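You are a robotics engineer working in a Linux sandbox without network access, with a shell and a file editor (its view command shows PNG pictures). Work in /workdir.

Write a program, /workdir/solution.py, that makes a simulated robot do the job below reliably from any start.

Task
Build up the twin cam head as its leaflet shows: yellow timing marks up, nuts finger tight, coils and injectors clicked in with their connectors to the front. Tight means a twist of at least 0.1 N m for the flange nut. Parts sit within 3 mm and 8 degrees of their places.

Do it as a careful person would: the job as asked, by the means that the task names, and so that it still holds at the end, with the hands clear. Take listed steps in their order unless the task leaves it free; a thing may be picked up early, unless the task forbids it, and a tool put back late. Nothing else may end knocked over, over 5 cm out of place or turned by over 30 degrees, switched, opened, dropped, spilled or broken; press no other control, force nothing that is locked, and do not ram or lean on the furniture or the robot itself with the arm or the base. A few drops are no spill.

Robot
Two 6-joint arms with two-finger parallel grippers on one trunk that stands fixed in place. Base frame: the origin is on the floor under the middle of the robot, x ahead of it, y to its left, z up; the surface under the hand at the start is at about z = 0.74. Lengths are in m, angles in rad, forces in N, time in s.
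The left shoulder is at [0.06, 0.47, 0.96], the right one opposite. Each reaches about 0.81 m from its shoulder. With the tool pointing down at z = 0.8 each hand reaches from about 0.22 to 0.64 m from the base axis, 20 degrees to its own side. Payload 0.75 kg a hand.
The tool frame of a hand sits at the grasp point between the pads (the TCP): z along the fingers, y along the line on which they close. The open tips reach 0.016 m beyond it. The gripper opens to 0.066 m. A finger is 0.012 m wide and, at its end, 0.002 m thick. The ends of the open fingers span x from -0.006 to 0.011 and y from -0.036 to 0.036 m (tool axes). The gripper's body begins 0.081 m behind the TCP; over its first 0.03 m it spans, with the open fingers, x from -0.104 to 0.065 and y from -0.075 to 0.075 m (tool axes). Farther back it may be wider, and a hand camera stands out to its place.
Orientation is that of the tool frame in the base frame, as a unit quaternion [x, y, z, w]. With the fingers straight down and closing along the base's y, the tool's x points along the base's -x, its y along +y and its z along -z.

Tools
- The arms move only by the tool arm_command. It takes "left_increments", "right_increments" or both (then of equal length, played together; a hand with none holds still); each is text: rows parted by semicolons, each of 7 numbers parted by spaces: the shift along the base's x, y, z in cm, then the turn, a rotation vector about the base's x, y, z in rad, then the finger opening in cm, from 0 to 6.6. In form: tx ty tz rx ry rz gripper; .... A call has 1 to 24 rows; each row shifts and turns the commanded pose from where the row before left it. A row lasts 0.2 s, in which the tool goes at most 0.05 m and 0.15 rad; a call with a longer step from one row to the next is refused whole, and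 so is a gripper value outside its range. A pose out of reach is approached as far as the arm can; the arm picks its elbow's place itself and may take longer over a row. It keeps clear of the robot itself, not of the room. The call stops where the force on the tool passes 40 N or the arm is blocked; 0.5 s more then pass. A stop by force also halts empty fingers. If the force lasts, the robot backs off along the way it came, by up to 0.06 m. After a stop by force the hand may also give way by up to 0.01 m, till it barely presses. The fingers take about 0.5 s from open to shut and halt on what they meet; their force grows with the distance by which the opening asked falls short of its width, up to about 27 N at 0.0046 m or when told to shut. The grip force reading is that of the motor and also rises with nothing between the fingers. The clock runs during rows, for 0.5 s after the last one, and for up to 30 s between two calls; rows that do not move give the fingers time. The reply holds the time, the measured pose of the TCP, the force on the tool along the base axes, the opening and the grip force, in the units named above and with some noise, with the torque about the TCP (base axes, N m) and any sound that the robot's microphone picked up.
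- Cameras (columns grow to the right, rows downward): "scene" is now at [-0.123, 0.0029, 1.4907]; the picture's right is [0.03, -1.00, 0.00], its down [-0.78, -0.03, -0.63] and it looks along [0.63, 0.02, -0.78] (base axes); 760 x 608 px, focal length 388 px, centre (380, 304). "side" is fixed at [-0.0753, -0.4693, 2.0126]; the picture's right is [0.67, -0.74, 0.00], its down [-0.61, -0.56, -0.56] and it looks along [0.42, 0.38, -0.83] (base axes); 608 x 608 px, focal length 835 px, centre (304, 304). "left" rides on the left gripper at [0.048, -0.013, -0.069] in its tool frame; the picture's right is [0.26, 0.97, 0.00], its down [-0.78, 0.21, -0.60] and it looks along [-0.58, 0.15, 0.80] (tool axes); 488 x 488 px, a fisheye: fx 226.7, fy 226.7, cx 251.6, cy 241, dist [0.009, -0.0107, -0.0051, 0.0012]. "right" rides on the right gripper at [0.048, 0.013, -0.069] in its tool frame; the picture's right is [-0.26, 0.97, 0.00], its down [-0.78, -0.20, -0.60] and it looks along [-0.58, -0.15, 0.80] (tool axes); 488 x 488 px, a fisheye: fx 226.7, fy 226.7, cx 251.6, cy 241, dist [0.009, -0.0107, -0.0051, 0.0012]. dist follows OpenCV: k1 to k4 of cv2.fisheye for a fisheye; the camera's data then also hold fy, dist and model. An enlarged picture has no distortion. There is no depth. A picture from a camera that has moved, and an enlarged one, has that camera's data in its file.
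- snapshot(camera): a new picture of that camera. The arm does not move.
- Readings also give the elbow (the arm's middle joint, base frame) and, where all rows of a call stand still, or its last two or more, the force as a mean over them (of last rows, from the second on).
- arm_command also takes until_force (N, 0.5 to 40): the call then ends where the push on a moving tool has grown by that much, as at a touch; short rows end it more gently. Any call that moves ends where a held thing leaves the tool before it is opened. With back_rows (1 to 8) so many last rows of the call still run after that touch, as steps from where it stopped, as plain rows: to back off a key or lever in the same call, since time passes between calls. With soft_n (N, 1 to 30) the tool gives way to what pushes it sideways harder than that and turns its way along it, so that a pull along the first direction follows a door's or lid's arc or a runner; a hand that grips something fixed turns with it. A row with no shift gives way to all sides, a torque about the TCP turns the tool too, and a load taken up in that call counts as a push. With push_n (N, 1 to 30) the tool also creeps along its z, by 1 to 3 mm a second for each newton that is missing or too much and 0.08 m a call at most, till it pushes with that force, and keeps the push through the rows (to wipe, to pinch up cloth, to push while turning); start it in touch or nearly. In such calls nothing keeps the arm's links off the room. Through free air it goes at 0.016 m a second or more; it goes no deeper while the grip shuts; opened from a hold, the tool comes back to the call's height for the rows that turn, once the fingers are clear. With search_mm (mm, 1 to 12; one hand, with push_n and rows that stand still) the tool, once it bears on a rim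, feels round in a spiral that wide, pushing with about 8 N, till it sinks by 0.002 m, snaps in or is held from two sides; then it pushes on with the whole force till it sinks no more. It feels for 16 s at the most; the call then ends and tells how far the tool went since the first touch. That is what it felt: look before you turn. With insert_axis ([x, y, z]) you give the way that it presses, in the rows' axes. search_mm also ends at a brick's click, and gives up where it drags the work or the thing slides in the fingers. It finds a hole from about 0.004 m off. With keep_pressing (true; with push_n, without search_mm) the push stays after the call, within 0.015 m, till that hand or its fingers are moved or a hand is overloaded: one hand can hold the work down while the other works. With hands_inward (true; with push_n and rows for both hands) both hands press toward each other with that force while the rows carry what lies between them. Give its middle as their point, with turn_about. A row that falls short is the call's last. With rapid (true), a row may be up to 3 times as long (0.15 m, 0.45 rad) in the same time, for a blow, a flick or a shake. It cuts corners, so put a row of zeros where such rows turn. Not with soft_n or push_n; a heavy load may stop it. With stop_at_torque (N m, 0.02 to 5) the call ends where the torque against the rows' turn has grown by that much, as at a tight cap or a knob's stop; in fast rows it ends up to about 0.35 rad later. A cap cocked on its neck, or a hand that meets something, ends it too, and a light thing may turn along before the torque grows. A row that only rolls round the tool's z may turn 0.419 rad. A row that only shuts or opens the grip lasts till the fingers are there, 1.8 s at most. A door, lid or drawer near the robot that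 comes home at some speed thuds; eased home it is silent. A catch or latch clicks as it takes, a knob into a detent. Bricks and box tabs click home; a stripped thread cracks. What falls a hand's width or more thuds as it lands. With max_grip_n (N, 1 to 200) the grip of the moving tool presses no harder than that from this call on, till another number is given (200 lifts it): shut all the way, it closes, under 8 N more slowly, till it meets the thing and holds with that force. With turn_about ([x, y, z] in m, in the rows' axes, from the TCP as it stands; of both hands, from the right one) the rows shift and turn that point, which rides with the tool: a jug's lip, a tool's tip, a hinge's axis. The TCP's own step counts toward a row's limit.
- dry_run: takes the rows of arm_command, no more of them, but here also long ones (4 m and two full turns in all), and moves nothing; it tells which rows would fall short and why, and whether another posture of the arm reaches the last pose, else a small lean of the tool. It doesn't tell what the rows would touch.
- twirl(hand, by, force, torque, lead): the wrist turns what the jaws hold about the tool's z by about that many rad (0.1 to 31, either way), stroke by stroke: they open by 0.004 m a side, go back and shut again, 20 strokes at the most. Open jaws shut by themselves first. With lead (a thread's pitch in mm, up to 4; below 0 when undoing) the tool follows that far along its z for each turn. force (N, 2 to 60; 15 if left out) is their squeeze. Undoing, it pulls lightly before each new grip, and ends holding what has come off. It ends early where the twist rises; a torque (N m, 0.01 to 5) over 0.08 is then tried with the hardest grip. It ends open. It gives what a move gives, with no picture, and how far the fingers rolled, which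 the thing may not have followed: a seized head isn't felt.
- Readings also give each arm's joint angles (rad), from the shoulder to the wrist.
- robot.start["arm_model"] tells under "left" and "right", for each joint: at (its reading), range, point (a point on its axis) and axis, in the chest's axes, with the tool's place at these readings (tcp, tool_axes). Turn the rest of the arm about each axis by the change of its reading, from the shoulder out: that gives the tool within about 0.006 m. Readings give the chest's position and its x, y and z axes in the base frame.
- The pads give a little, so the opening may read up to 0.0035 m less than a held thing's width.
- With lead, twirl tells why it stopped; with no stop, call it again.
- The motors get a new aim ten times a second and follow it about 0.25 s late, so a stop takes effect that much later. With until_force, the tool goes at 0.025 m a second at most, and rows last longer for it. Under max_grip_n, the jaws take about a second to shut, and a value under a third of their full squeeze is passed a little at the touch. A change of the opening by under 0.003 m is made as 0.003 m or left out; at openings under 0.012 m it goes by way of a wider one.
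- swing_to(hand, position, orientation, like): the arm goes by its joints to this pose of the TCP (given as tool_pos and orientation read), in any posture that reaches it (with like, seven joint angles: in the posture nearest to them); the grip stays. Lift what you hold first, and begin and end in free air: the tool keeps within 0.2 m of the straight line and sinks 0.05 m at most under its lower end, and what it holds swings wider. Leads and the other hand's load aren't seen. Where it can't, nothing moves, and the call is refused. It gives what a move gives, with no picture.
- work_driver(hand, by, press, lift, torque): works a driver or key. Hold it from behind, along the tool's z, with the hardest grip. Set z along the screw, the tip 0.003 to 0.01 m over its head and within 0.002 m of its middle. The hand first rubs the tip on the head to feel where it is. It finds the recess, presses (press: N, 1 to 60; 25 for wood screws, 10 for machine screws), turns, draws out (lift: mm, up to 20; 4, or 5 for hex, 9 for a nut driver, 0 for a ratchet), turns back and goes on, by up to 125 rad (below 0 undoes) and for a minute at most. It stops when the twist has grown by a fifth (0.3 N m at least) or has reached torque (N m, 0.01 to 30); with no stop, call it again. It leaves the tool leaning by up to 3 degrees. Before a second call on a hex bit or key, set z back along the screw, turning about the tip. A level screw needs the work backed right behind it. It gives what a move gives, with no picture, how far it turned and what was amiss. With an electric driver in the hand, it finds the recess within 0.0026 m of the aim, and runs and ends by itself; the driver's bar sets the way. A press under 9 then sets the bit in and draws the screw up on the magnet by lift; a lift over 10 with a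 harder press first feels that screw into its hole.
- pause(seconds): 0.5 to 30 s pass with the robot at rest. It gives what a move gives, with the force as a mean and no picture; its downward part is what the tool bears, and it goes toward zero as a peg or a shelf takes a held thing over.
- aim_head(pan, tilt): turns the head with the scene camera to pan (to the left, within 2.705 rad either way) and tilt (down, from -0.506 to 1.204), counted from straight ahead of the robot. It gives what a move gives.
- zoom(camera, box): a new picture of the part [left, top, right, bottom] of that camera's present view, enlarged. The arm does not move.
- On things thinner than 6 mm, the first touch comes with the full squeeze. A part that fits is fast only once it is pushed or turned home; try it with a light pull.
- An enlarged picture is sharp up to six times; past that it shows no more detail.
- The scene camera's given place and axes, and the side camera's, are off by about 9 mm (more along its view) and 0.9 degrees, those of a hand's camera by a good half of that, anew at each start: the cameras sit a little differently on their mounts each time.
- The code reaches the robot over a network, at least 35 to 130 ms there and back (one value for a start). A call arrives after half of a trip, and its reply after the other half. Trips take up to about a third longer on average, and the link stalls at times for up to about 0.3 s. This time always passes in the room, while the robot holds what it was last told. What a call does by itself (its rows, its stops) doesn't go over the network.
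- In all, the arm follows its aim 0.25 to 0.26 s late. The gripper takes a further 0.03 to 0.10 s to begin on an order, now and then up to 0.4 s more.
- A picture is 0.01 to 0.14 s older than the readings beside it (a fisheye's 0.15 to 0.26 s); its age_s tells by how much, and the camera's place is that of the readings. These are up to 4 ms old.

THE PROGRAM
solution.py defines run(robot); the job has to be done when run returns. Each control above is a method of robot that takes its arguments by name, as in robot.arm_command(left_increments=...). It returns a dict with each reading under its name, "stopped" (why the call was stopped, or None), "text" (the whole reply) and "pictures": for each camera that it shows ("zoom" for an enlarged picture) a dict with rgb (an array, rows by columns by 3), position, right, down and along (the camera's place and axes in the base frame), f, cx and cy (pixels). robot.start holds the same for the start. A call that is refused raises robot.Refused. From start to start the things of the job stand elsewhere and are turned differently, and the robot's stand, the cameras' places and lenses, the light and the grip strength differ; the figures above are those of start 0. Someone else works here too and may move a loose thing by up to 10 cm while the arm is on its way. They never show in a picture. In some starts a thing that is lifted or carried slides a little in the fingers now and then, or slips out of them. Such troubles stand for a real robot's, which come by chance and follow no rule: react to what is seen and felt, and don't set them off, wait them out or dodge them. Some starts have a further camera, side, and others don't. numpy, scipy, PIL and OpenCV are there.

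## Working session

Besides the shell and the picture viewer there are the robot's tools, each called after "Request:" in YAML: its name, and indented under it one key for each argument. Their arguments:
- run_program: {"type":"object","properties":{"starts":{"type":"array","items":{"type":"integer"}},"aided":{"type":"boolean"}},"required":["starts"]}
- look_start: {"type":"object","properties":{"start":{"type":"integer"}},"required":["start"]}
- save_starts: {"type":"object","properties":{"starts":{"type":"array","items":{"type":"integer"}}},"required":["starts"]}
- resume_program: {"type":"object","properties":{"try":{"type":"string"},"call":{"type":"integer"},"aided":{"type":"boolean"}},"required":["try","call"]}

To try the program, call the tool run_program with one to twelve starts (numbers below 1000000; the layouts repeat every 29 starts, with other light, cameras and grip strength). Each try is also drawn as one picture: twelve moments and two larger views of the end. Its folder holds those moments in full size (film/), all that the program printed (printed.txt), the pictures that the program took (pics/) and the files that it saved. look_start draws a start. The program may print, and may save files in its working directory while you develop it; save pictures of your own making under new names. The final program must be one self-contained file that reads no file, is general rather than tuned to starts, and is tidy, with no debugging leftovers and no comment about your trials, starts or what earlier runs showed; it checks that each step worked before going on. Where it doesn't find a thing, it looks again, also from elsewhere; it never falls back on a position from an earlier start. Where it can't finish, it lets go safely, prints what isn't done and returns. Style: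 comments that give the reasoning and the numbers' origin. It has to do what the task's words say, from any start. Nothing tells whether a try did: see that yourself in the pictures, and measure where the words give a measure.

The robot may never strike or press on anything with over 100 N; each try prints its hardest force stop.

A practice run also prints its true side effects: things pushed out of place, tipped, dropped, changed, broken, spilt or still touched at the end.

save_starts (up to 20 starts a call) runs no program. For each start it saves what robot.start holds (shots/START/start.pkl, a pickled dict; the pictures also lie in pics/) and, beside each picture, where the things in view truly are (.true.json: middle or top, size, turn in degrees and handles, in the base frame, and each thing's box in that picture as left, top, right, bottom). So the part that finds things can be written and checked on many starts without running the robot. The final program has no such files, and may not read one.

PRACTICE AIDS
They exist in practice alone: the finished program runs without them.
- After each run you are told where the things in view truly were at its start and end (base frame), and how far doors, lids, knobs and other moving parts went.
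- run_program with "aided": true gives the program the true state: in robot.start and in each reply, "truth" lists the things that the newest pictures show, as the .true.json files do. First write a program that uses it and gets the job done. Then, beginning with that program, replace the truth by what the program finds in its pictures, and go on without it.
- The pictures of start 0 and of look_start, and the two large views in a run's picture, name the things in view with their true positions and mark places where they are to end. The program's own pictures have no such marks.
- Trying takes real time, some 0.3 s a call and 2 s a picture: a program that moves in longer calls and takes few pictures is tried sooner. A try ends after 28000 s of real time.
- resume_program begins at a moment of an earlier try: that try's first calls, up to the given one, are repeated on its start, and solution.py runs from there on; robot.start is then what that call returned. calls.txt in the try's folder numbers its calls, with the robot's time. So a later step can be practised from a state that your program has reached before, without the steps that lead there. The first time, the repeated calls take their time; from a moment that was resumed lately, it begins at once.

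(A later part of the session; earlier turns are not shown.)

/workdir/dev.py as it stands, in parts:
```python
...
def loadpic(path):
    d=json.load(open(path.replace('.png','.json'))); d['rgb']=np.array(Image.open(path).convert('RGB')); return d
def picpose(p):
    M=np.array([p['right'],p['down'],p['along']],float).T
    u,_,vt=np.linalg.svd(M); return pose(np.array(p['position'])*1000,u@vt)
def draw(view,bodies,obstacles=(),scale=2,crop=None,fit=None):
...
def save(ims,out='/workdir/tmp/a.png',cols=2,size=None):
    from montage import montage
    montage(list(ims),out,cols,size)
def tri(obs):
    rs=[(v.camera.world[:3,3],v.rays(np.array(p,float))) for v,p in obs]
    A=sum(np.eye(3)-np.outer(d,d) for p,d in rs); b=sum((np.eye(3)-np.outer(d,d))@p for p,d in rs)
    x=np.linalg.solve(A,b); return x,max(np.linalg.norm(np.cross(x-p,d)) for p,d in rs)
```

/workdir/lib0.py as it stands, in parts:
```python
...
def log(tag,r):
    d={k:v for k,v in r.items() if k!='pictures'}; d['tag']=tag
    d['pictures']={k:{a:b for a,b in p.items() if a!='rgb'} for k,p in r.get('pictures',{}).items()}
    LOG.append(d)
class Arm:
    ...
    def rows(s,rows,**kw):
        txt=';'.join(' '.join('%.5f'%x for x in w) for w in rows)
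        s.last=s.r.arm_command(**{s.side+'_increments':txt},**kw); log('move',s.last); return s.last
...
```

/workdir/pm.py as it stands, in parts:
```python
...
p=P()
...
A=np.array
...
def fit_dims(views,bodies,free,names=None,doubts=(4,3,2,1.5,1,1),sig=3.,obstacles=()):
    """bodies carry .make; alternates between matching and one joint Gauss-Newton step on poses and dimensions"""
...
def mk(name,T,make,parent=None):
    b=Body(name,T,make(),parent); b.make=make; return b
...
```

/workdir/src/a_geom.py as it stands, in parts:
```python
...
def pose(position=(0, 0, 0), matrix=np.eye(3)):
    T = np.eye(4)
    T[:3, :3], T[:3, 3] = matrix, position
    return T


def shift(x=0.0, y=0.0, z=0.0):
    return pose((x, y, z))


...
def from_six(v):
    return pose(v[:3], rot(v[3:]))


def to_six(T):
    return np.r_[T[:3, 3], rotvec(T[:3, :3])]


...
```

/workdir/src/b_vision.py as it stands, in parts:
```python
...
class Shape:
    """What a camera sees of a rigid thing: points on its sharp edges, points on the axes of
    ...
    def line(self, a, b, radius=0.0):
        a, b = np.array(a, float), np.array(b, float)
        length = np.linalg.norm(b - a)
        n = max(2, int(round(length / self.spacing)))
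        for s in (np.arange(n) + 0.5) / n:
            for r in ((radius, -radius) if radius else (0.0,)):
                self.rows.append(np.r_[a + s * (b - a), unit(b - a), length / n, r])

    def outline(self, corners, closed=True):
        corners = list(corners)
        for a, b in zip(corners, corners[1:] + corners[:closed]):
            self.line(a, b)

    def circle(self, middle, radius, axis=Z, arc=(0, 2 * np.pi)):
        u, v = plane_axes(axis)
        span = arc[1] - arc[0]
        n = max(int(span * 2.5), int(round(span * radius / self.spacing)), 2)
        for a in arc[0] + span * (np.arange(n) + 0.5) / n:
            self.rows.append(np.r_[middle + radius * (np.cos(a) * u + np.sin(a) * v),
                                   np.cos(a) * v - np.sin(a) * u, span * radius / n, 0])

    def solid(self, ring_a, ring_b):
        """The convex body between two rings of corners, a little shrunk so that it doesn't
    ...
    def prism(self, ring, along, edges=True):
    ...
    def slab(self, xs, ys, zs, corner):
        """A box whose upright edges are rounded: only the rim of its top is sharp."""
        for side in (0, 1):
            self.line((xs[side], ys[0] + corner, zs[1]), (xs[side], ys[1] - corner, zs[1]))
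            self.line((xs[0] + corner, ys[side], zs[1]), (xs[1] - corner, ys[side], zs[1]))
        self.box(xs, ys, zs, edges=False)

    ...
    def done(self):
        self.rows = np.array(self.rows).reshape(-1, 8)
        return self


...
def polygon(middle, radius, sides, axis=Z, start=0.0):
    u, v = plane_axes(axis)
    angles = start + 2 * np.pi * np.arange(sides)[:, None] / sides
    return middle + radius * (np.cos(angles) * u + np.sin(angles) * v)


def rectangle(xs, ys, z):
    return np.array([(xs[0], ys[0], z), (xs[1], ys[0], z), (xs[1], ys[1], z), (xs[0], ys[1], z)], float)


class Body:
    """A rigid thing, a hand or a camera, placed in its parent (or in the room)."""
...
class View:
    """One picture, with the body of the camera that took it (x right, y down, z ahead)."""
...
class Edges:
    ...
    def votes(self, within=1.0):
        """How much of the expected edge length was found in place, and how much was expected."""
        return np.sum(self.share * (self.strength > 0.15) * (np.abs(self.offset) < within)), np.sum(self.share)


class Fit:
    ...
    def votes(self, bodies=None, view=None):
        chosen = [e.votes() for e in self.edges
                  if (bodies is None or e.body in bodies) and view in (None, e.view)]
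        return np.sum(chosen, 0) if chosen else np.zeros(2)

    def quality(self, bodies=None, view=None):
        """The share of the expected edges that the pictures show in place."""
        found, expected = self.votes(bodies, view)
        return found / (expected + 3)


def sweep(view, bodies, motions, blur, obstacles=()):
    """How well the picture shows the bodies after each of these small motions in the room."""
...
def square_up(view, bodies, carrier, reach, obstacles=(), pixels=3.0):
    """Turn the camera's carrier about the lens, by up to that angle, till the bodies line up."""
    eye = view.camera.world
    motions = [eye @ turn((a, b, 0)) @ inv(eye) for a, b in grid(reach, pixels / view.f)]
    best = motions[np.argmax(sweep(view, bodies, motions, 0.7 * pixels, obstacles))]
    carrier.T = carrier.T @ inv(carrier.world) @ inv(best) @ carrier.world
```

View /workdir/tmp/a.png

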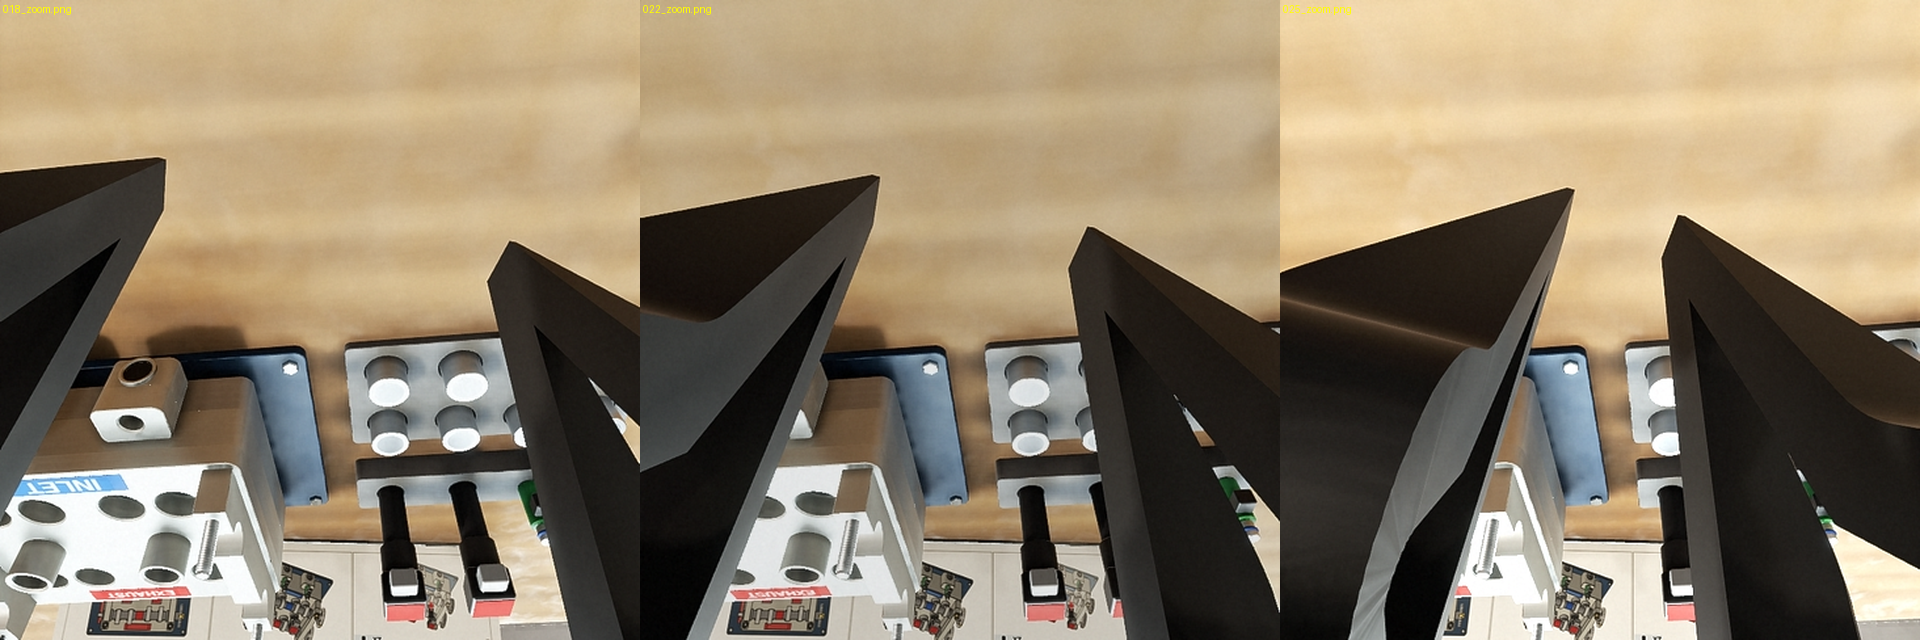

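```bash
cd /workdir; cat > src/c_shapes.py <<'EOF'


# ---------------------------------------------------------------- the kit
# All sizes were measured in enlarged pictures from several sides.  The head's frame stands on
# the bench under its middle: x from inlet to exhaust, y towards the sprockets' end.

DECK = 84.0         # the face with the tappet bores
SADDLE = 110.0      # the camshafts' axis, and the face that the bridges sit on
STUD_TIP = 137.5
WELL_TOP = 104.0    # the coils' tubes
BOSS_TOP = 63.0     # the injectors' bosses
TAPPET_HEIGHT, BRIDGE_HEIGHT, NUT_HEIGHT = 24.0, 18.0, 13.0
NUT_FLATS = 12.4
BORES = [(x, y) for x in (45, -45) for y in (-62, -26, 26, 62)]
STUDS = [(x, y) for y in (-95, 95) for x in (70, -70)]
WELLS = [(0, -44), (0, 44)]
PORTS = [(-100.5, -44), (-100.5, 44)]
LABEL_X = 73.0      # the INLET and EXHAUST labels lie this far either side of the middle


def head_shape():
    s = Shape(4)
    s.slab((-95, 95), (-144.6, 144.6), (0, 7), 9)
    s.slab((-84.8, 84.8), (-107.8, 107.8), (7, DECK), 9)
    for x, y in BORES:
        s.circle((x, y, DECK), 15)
    for x, y in STUDS:
        s.rod((x, y, SADDLE), (x, y, STUD_TIP - 1), 4, rims=(False, False))
        s.circle((x, y, STUD_TIP), 3.1)
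        s.circle((np.sign(x) * 84, np.sign(y) * 134, 11.7), 4.9)        # the plate's bolts
    for x, y in WELLS:
        s.rod((x, y, DECK), (x, y, WELL_TOP), 13.9, rims=(False, True))
        s.circle((x, y, WELL_TOP), 10.8)
    for x, y in PORTS:
        s.slab((-112.8, -80), (y - 21.9, y + 21.9), (24, BOSS_TOP), 7)
        s.circle((x, y, BOSS_TOP), 7.2)
        s.circle((-115.5, y, 35.2), 9, X)
    for side in (-1, 1):
        s.outline(rectangle((side * LABEL_X - 8, side * LABEL_X + 8), (-38, 38), DECK))
        ys = sorted((side * 86, side * 104))        # a bearing wall with its two saddles
        s.box((-80, 80), ys, (DECK, 98), edges=False)
        for xs in ((-80, -57.6), (-32.4, 32.4), (57.6, 80)):
            s.box(xs, ys, (98, SADDLE), edges=False)
            s.outline(rectangle(xs, ys, SADDLE))
        for y in ys:
            s.line((-80, y, DECK), (-80, y, SADDLE))
    ys = (-118, -111)                               # the red plate, slotted for the camshafts' tails
    s.box((-66, 66), ys, (60, 99), edges=False)
    for xs in ((-66, -51.3), (-38.6, 38.6), (51.3, 66)):
        s.box(xs, ys, (99, 114.2), edges=False)
        s.outline(rectangle(xs, ys, 114.2))
    s.outline([(-66, -118, 114), (-66, -118, 60), (66, -118, 60), (66, -118, 114)], closed=False)
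    s.outline([(-66, -111, 114), (-66, -111, 60), (-66, -118, 60)], closed=False)
    return s.done()


def tray_shape():
    s = Shape(5)
    s.slab((-52, 52), (-106, 106), (0, 6.4), 5)
    return s.done()


def stand_shape():
    """The stand of the coils and injectors."""
    s = Shape(5)
    s.slab((-22, 22), (-106, 106), (0, 19.2), 5)
    return s.done()


def cradle_shape():
    """The cradle of the camshafts."""
    s = Shape(5)
    s.box((-55.8, 55.8), (-100, 100), (0, 3), edges=False)
    s.outline(rectangle((-55.8, 55.8), (-100, 100), 3))
    for ys in ((-100, -90), (90, 100)):
        s.box((-56, 56), ys, (3, 21), edges=False)
        for xs in ((-56, -44.6), (-19.4, 19.4), (44.6, 56)):
            s.box(xs, ys, (21, 33.8), edges=False)
            s.outline(rectangle(xs, ys, 33.8))
        for y in ys:
            s.line((-56, y, 3), (-56, y, 33.8))
    return s.done()


def tappet_shape():
    """Origin in the middle of its foot."""
    s = Shape(2.5)
    s.rod(0.7 * Z, (TAPPET_HEIGHT - 0.3) * Z, 13.95)
    s.circle(TAPPET_HEIGHT * Z, 10)         # the shim
    return s.done()


def camshaft_shape():
    """Origin in the middle of the coloured band, y towards the sprocket, z to the timing mark."""
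    s = Shape(3)
    s.rod(-11 * Y, 11 * Y, 10.5)
    for side in (-1, 1):
        for a, b in ((11.5, 19.7), (32.3, 55.7), (68.3, 80)):
            s.rod(side * a * Y, side * b * Y, 10.4, rims=(False, False))
        s.rod(side * 80 * Y, side * 84 * Y, 14.5)                               # thrust collar
        s.rod(side * 85 * Y, side * 104.6 * Y, 11.3, rims=(False, True))        # journal
        heel = [(side * 15.2 * np.cos(a), 0, 15.2 * np.sin(a)) for a in np.linspace(-2.1, 2.1, 9)]
        nose = [(side * (6.7 * np.cos(a) - 16), 0, 6.7 * np.sin(a)) for a in np.linspace(2.1, 4.18, 4)]
        for middle in (side * 26, side * 62):
            ring = np.array(heel + nose) + (middle - 6.3) * Y
            s.prism(ring, 12.6 * Y, edges=False)
            s.outline(ring)
            s.outline(ring + 12.6 * Y)
    s.rod(105 * Y, 118 * Y, 10.4, rims=(False, False))
    s.rod(118 * Y, 126 * Y, 28, rims=(False, False), sides=False)               # sprocket
    s.outline(rectangle((-3, 3), (117.7, 126.3), 29.3))                         # timing mark
    s.box((-4.1, 4.1), (-122, -108), (-10, 10))                                 # flat tail
    return s.done()


def bridge_shape():
    """Origin in the middle of its underside, x along it."""
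    s = Shape(4)
    s.box((-80, 80), (-9, 9), (0, BRIDGE_HEIGHT), edges=False)
    s.outline(rectangle((-80, 80), (-9, 9), BRIDGE_HEIGHT))
    for end in (-1, 1):
        s.circle((end * 70, 0, BRIDGE_HEIGHT), 4.3)
        s.line((end * 80, -9, 0), (end * 80, 9, 0))
        for y in (-9, 9):
            s.line((end * 80, y, 0), (end * 80, y, BRIDGE_HEIGHT))
            s.line((end * 57, y, 0), (end * 80, y, 0))
            s.line((0, y, 0), (end * 33, y, 0))
    return s.done()


def nut_shape():
    """Origin under the flange; two of its flats face along y."""
    s = Shape(1.8)
    ring = polygon(1.6 * Z, NUT_FLATS / np.sqrt(3), 6)
    rise = (NUT_HEIGHT - 1.6) * Z
    s.prism(ring, rise, edges=False)
    s.outline(ring + rise)
    for corner in ring:
        s.line(corner, corner + rise)
    s.circle(NUT_HEIGHT * Z, 4.3)
    s.rod(0 * Z, 1.5 * Z, 8.35, sides=False)
    return s.done()


def injector_shape():
    """Origin in the middle of its top; the connector points along -x."""
    s = Shape(2)
    s.rod(-10 * Z, 0 * Z, 6, rims=(False, True), sides=False)
    s.rod(-46 * Z, -10.4 * Z, 8.7, rims=(False, True))
    s.box((-21, -8), (-6.5, 6.5), (-26.9, -16.2))
    return s.done()


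def coil_shape():
    """Origin in the middle of its top; the connector points along -x."""
    s = Shape(3)
    s.box((-14.5, 14.5), (-14.5, 14.5), (-20, -0.7), edges=False)
    s.outline(rectangle((-13, 13), (-13, 13), 0))
    s.box((-29, -14.5), (-8.5, 8.5), (-16.1, -5.5))
    s.rod(-43.5 * Z, -20 * Z, 13.35, rims=(True, False))
    s.rod(-90 * Z, -43.5 * Z, 10.5, rims=(False, False))
    return s.done()
EOF
cat > m4.py <<'EOF'
from dev import *
def logpics(run):
    L=pickle.load(open(run+'/log.pkl','rb')); files=[f for f in sorted(glob.glob(run+'/pics/*.png')) if not os.path.basename(f).startswith('000')]
    out=[]; k=0
    for i,r in enumerate(L):
        if r['tag'].startswith(('snap','zoom')): r['file']=files[k]; k+=1
    return L
def toolpose(r,side): return pose(np.array(r[side+'_tool_pos'])*1000,Rotation.from_quat(r[side+'_orientation']).as_matrix())
if __name__=='__main__':
  MM={}
  for s in (0,1,2):
    L=logpics('runs/005_start%d'%s)
    for side in ('left','right'):
        Ms=[]; last=None
        for r in L:
            if r['tag']=='move': last=r
            if r['tag']=='snap '+side: Ms.append(to_six(inv(toolpose(last,side))@picpose(r['pictures'][side])))
        m=np.median(Ms,0); print(s,side,m[:3],m[3:].round(4).tolist(),np.std(Ms,0)); MM[side]=from_six(m)
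  print([k for k in L[3]],L[3]['text'])
  vs=[(w,n) for w,n in ((66,18),(40,22),(20,25))]
  def T(sign,pts):
    obs=[]
    for (w,n),q in zip(vs,pts):
        v=View(loadpic('runs/005_start0/pics/%03d_zoom.png'%n),Body('c',shift(0,-sign*w/2,0)@MM['left'])); obs.append((v,np.array(q)*0.7625))
    print(sign,*tri(obs))
  T(-1,[(165,160),(239,178),(294,190)]); T(-1,[(163,210),(233,225)]); T(1,[(510,241),(447,227),(397,215)]); T(1,[(488,281),(429,268),(382,258)]); T(-1,[(120,238),(205,257)]); T(1,[(534,324),(465,310),(409,298)])
  print([r['left_gripper_width'] for r in L if r['tag']=='move'][:16])
EOF
python3 m4.py
```

```text
0 left [ 47.06 -13.06 -69.97] [-0.5442, -0.4192, 1.2633] [0.15 0.19 0.14 0.   0.   0.  ]
0 right [ 48.89  12.68 -68.74] [-0.4479, -0.5828, 1.7584] [0.15 0.16 0.14 0.   0.   0.  ]
1 left [ 47.05 -13.07 -69.94] [-0.543, -0.4195, 1.2632] [0.22 0.18 0.16 0.   0.   0.  ]
1 right [ 48.81  12.75 -68.81] [-0.4467, -0.5826, 1.759] [0.21 0.15 0.14 0.   0.   0.  ]
2 left [ 47.24 -13.12 -69.77] [-0.5431, -0.4194, 1.2653] [0.14 0.18 0.15 0.   0.   0.  ]
2 right [ 48.83  12.75 -68.75] [-0.4482, -0.5836, 1.7605] [0.15 0.16 0.13 0.   0.   0.  ]
['stopped', 'text', 'taken', 'tag', 'pictures', 'file'] taken
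-1 [ 9.6   0.99 10.61] 0.14200019622775534
-1 [-0.03  1.35 10.12] 0.07475163043953117
1 [10.3   0.5   9.64] 0.15871317101485305
1 [ 0.2   1.09 10.35] 0.10854251155342992
-1 [ 3.01 -0.95 -6.3 ] 0.060415959815672216
1 [ 3.97  2.79 -6.94] 0.0984055841509911
[0.066, 0.066, 0.066, 0.066, 0.066, 0.066, 0.066, 0.04, 0.02, 0.066, 0.066, 0.066, 0.066, 0.066, 0.066, 0.066]
```

```bash
cd /workdir; cat > m5.py <<'EOF'
from pm import *
from m4 import logpics,toolpose
import pm
for k in list(p): del p[k]
def finger(sign):
    def make():
        s=Shape(2); L=38
        w=p('tipw',5); t=p('tipt',1.5)
        def ring(d): return A([(w+p('a',12)*d/L,sign*p('i1',3)*d/L,-d),(w+p('a2',12)*d/L,sign*(t+p('c',16)*d/L),-d),(-w-p('b',6)*d/L,sign*(t+p('c',16)*d/L),-d),(-w-p('b',6)*d/L,sign*p('i2',3)*d/L,-d)])
        a,b=ring(0),ring(L)
        for k in (0,1,3): s.line(a[k],b[k])
        s.line(a[0],a[3])
        ap=A((p('apx',-1.5),sign*p('apy',2),p('apz',-16.5)))
        s.line(ap,A((p('w1x',8),sign*p('w1y',3),-L))); s.line(ap,A((p('w2x',-5),sign*p('w2y',3),-L)))
        return s.done()
    return make
FM={1:finger(1),-1:finger(-1)}
views=[];bodies=[];free={};hands=[]
for st in (0,1,2):
    L=logpics('runs/005_start%d'%st)
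    for side in ('left','right'):
        M={'left':from_six([47.1-5,-13.1-.8,-69.9-10.2,-0.5435,-0.4194,1.264]),'right':from_six([48.8-5,12.7,-68.8-12,-0.4475,-0.583,1.759])}[side]
        zs=[r for r in L if r['tag']=='zoom '+side]
        cam=Body('cam',M); hands.append((st,side,cam,zs))
def one(st,side,cam,zs):
    out=[]
    for r,w in zip(zs,(66,40,20)):
        v=View(loadpic(r['file']),cam); out.append((v,[mk('f',shift(0,sg*w/2,0),FM[sg]) for sg in (-1,1)]))
    return out
class Multi(Body): pass
# each view gets its own copy of the fingers far away from the others
allv=[];allb=[];k=0
for st,side,cam,zs in hands:
    vb=one(st,side,cam,zs)
    v,b=vb[0]
    ms=[shift(x,y,z) for x in np.arange(-9,9.1,1) for y in np.arange(-9,9.1,1) for z in np.arange(-10,10.1,2)]
    sc_=sum(sweep(v,b,ms,3) for v,b in vb); m=ms[np.argmax(sc_)]; cam.T=inv(m)@cam.T
    print(st,side,m[:3,3],sc_.max())
pickle.dump([(st,side,cam.T) for st,side,cam,zs in hands],open('tmp/mounts.pkl','wb'))
pairs=[x for h in hands for x in one(*h)]
import pm
orig=pm.Edges
own={v:b for v,b in pairs}
class E2(orig):
    def __init__(s,v,b,o):
        if b in own[v]: orig.__init__(s,v,b,[])
        else: s.rows=[]
pm.Edges=E2
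free={cam:[3,3,3,.005,.005,.005] for st,side,cam,zs in hands}
r=fit_dims([v for v,b in pairs],[x for v,b in pairs for x in b],free,doubts=(14,12,10,8,6,4,3,2,2,1.5,1,1),sig=4)
print(' '.join('%s=%.2f(%.2f)'%(n,*v) for n,v in r.items()))
for st,side,cam,zs in hands: print(st,side,to_six(cam.T)[:3],to_six(cam.T)[3:].round(4).tolist())
save([draw(v,b,scale=1) for v,b in pairs[:6]+pairs[9:12]],cols=3)
EOF
time python3 m5.py
```

```text
0 left [-2.  0.  0.] 0.694739989315432
0 right [3. 3. 2.] 0.7882850565071807
1 left [-1.  1. 10.] 0.656824160428406
1 right [-1.  2.  8.] 0.7512393228874635
2 left [ 7. -5.  2.] 0.611379750882444
2 right [-3. -1.  2.] 0.7206804938064848
tipw=5.19(0.03) tipt=0.39(0.09) a=7.37(0.11) i1=18.69(0.20) a2=7.29(0.11) c=18.37(0.22) b=12.89(0.16) i2=3.55(0.04) apx=-1.39(0.09) apy=1.81(0.05) apz=-17.69(0.19) w1x=2.74(0.11) w1y=3.86(0.06) w2x=-8.49(0.18) w2y=3.82(0.06)
0 left [ 42.2  -13.86 -81.17] [-0.5395, -0.4197, 1.2706]
0 right [ 38.7    9.89 -83.36] [-0.4377, -0.5802, 1.7666]
1 left [ 43.52 -16.76 -91.79] [-0.5583, -0.42, 1.2518]
1 right [ 43.38  10.11 -87.05] [-0.4585, -0.5813, 1.7686]
2 left [ 33.58  -8.85 -80.36] [-0.5463, -0.4141, 1.262]
2 right [ 44.36  13.5  -82.84] [-0.448, -0.5774, 1.7639]
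real	0m4.919s
user	0m4.515s
sys	0m0.310s
```

View /workdir/tmp/a.png

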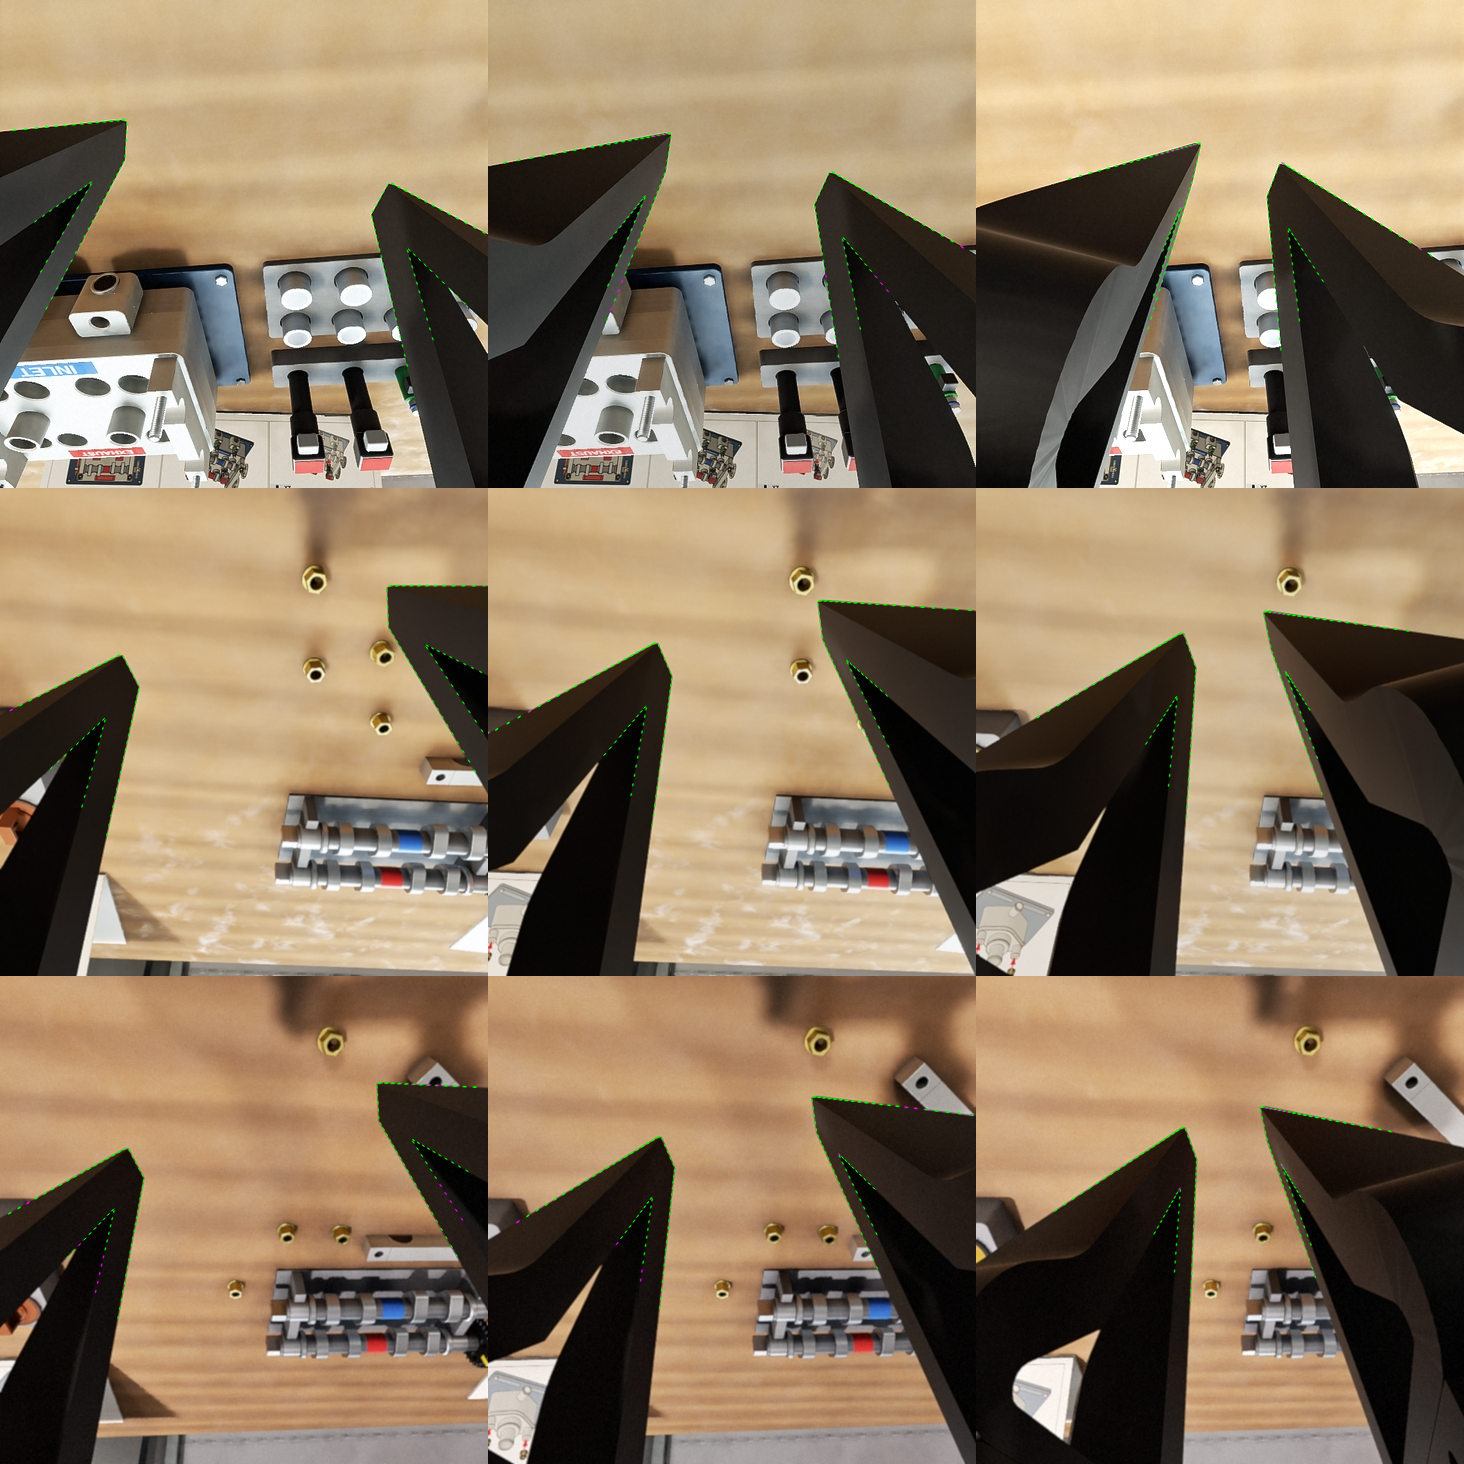

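```bash
cd /workdir; cat >> src/c_shapes.py <<'EOF'


def finger_shape(side):
    """The finger on that side of the hand's y; origin in the middle of its tip's inner edge."""
    def section(back):
        return np.array([(5.2 + 0.193 * back, side * 0.094 * back, -back),
                         (5.2 + 0.193 * back, side * (0.4 + 0.488 * back), -back),
                         (-5.2 - 0.339 * back, side * (0.4 + 0.488 * back), -back),
                         (-5.2 - 0.339 * back, side * 0.094 * back, -back)])
    s = Shape(2)
    tip, middle, root = section(0), section(38), section(52)
    for a, b in ((tip[1], middle[1]), (tip[3], middle[3]), (tip[0], tip[3])):
        s.line(a, b)
    for x in (2.7, -8.5):       # the window in the finger
        s.line((-1.4, side * 1.8, -17.7), (x, side * 3.8, -38))
    s.solid(tip + (0, -side * 0.4, 0.4), root + (0.6, -side * 0.4, 0))
    s.solid(root, root - 45 * Z)
    return s.done()
EOF
cat > m6.py <<'EOF'
from dev import *
from m4 import logpics,toolpose
import time
def world():
    W=[Body('head',shift(595,125,740),head_shape()),Body('tray',shift(553,403,740),tray_shape()),Body('stand',shift(657,403,740),stand_shape()),Body('cradle',shift(651,-185,740),cradle_shape())]
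    t=tappet_shape(); W+=[Body('tappet',shift(x,y,742.8),t) for x in (525,581) for y in (325,377,429,481)]
    c=camshaft_shape(); W+=[Body('cam',shift(x,-185,773.4),c) for x in (619,683)]
    W+=[Body('inj',shift(657,y,806.4),injector_shape()) for y in (485,439)]+[Body('coil',shift(657,y,849.2),coil_shape()) for y in (385,325)]
    return W
MOUNT={(0,'left'):[42.2,-13.86,-81.17,-0.5395,-0.4197,1.2706],(0,'right'):[38.7,9.89,-83.36,-0.4377,-0.5802,1.7666],(1,'left'):[43.52,-16.76,-91.79,-0.5583,-0.42,1.2518],(1,'right'):[43.38,10.11,-87.05,-0.4585,-0.5813,1.7686],(2,'left'):[33.58,-8.85,-80.36,-0.5463,-0.4141,1.262],(2,'right'):[44.36,13.5,-82.84,-0.448,-0.5774,1.7639]}
if __name__=='__main__':
  W=world(); out={}; ims=[]
  for st in (0,1,2):
    L=logpics('runs/005_start%d'%st)
    for side in ('left','right'):
        M=from_six(np.array(MOUNT[st,side])); hand=Body('hand',np.eye(4)); cam=Body('cam',M,parent=hand)
        fing=[Body('f',shift(0,s*33,0),finger_shape(s),hand) for s in (-1,1)]
        E=np.eye(4); rows=[]
        for r in L:
            if r['tag']=='move': last=r
            if r['tag']=='snap '+side and last[side+'_gripper_width']>0.06:
                t0=time.time()
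                pic=loadpic(r['file']); C=picpose(pic); v=View(pic,cam)
                hand.T=C@E@inv(M)
                square_up(v,W,hand,7*DEG,fing,pixels=2.5)
                f=Fit([v],W,{hand:[10,10,10,.05,.05,.05]},fing,doubts=(8,6,5,4,3,2,1.5,1,1))
                q=f.quality()
                if q>0.45: E=inv(C)@cam.world
                rows.append(dict(q=q,n=f.votes()[1],C=C,hand=hand.T.copy(),r=last,sd=np.sqrt(np.diag(f.covariance[hand]))))
                if st==0 and len(rows) in (1,3,14): ims.append(draw(v,W,fit=f,scale=1.3))
        out[st,side]=rows
        print(st,side,'q',np.round([r['q'] for r in rows],2).tolist(),'t',time.time()-t0)
  pickle.dump(out,open('tmp/cal.pkl','wb')); save(ims,cols=3)
EOF
time python3 m6.py
```

```text
0 left q [0.79, 0.85, 0.86, 0.8, 0.86, 0.86, 0.86, 0.85, 0.85, 0.85, 0.86, 0.85, 0.85, 0.85, 0.87, 0.85, 0.86, 0.86, 0.84, 0.19, 0.19, 0.2, 0.2, 0.2, 0.19, 0.18, 0.21, 0.17, 0.19, 0.16, 0.15, 0.23, 0.24, 0.15, 0.2, 0.27, 0.25, 0.25, 0.21, 0.21, 0.27, 0.24, 0.17, 0.2, 0.23, 0.2, 0.23, 0.23, 0.22, 0.23, 0.16] t 0.211395263671875
0 right q [0.77, 0.76, 0.81, 0.75, 0.8, 0.83, 0.81, 0.77, 0.72, 0.83, 0.83, 0.79, 0.76, 0.81, 0.83, 0.79, 0.79] t 0.30480432510375977
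1 left q [0.8, 0.85, 0.84, 0.85, 0.84, 0.84, 0.83, 0.84, 0.83, 0.83, 0.84, 0.84, 0.84, 0.83, 0.82, 0.83, 0.84, 0.83, 0.82, 0.29, 0.29, 0.3, 0.27, 0.32, 0.33, 0.34, 0.28, 0.29, 0.24, 0.33, 0.22, 0.32, 0.25, 0.22, 0.2, 0.24, 0.29, 0.3, 0.29, 0.21, 0.25, 0.3, 0.26, 0.27, 0.27, 0.27, 0.29, 0.28, 0.25, 0.2, 0.26] t 0.22461223602294922
1 right q [0.73, 0.75, 0.79, 0.72, 0.76, 0.77, 0.79, 0.77, 0.73, 0.77, 0.77, 0.78, 0.77, 0.76, 0.74, 0.78, 0.77] t 0.32530975341796875
2 left q [0.3, 0.44, 0.42, 0.43, 0.42, 0.45, 0.81, 0.79, 0.79, 0.78, 0.82, 0.84, 0.84, 0.83, 0.83, 0.83, 0.83, 0.83, 0.83, 0.7, 0.71, 0.7, 0.69, 0.65, 0.48, 0.13, 0.17, 0.14, 0.09, 0.19, 0.15, 0.21, 0.17, 0.12, 0.14, 0.16, 0.14, 0.21, 0.18, 0.13, 0.19, 0.18, 0.14, 0.14, 0.15, 0.12, 0.18, 0.17, 0.13, 0.15, 0.12] t 0.22201895713806152
2 right q [0.73, 0.77, 0.8, 0.73, 0.76, 0.77, 0.81, 0.77, 0.73, 0.78, 0.78, 0.77, 0.77, 0.77, 0.78, 0.79, 0.79] t 0.3285820484161377
real	0m56.810s
user	0m54.559s
sys	0m1.072s
```

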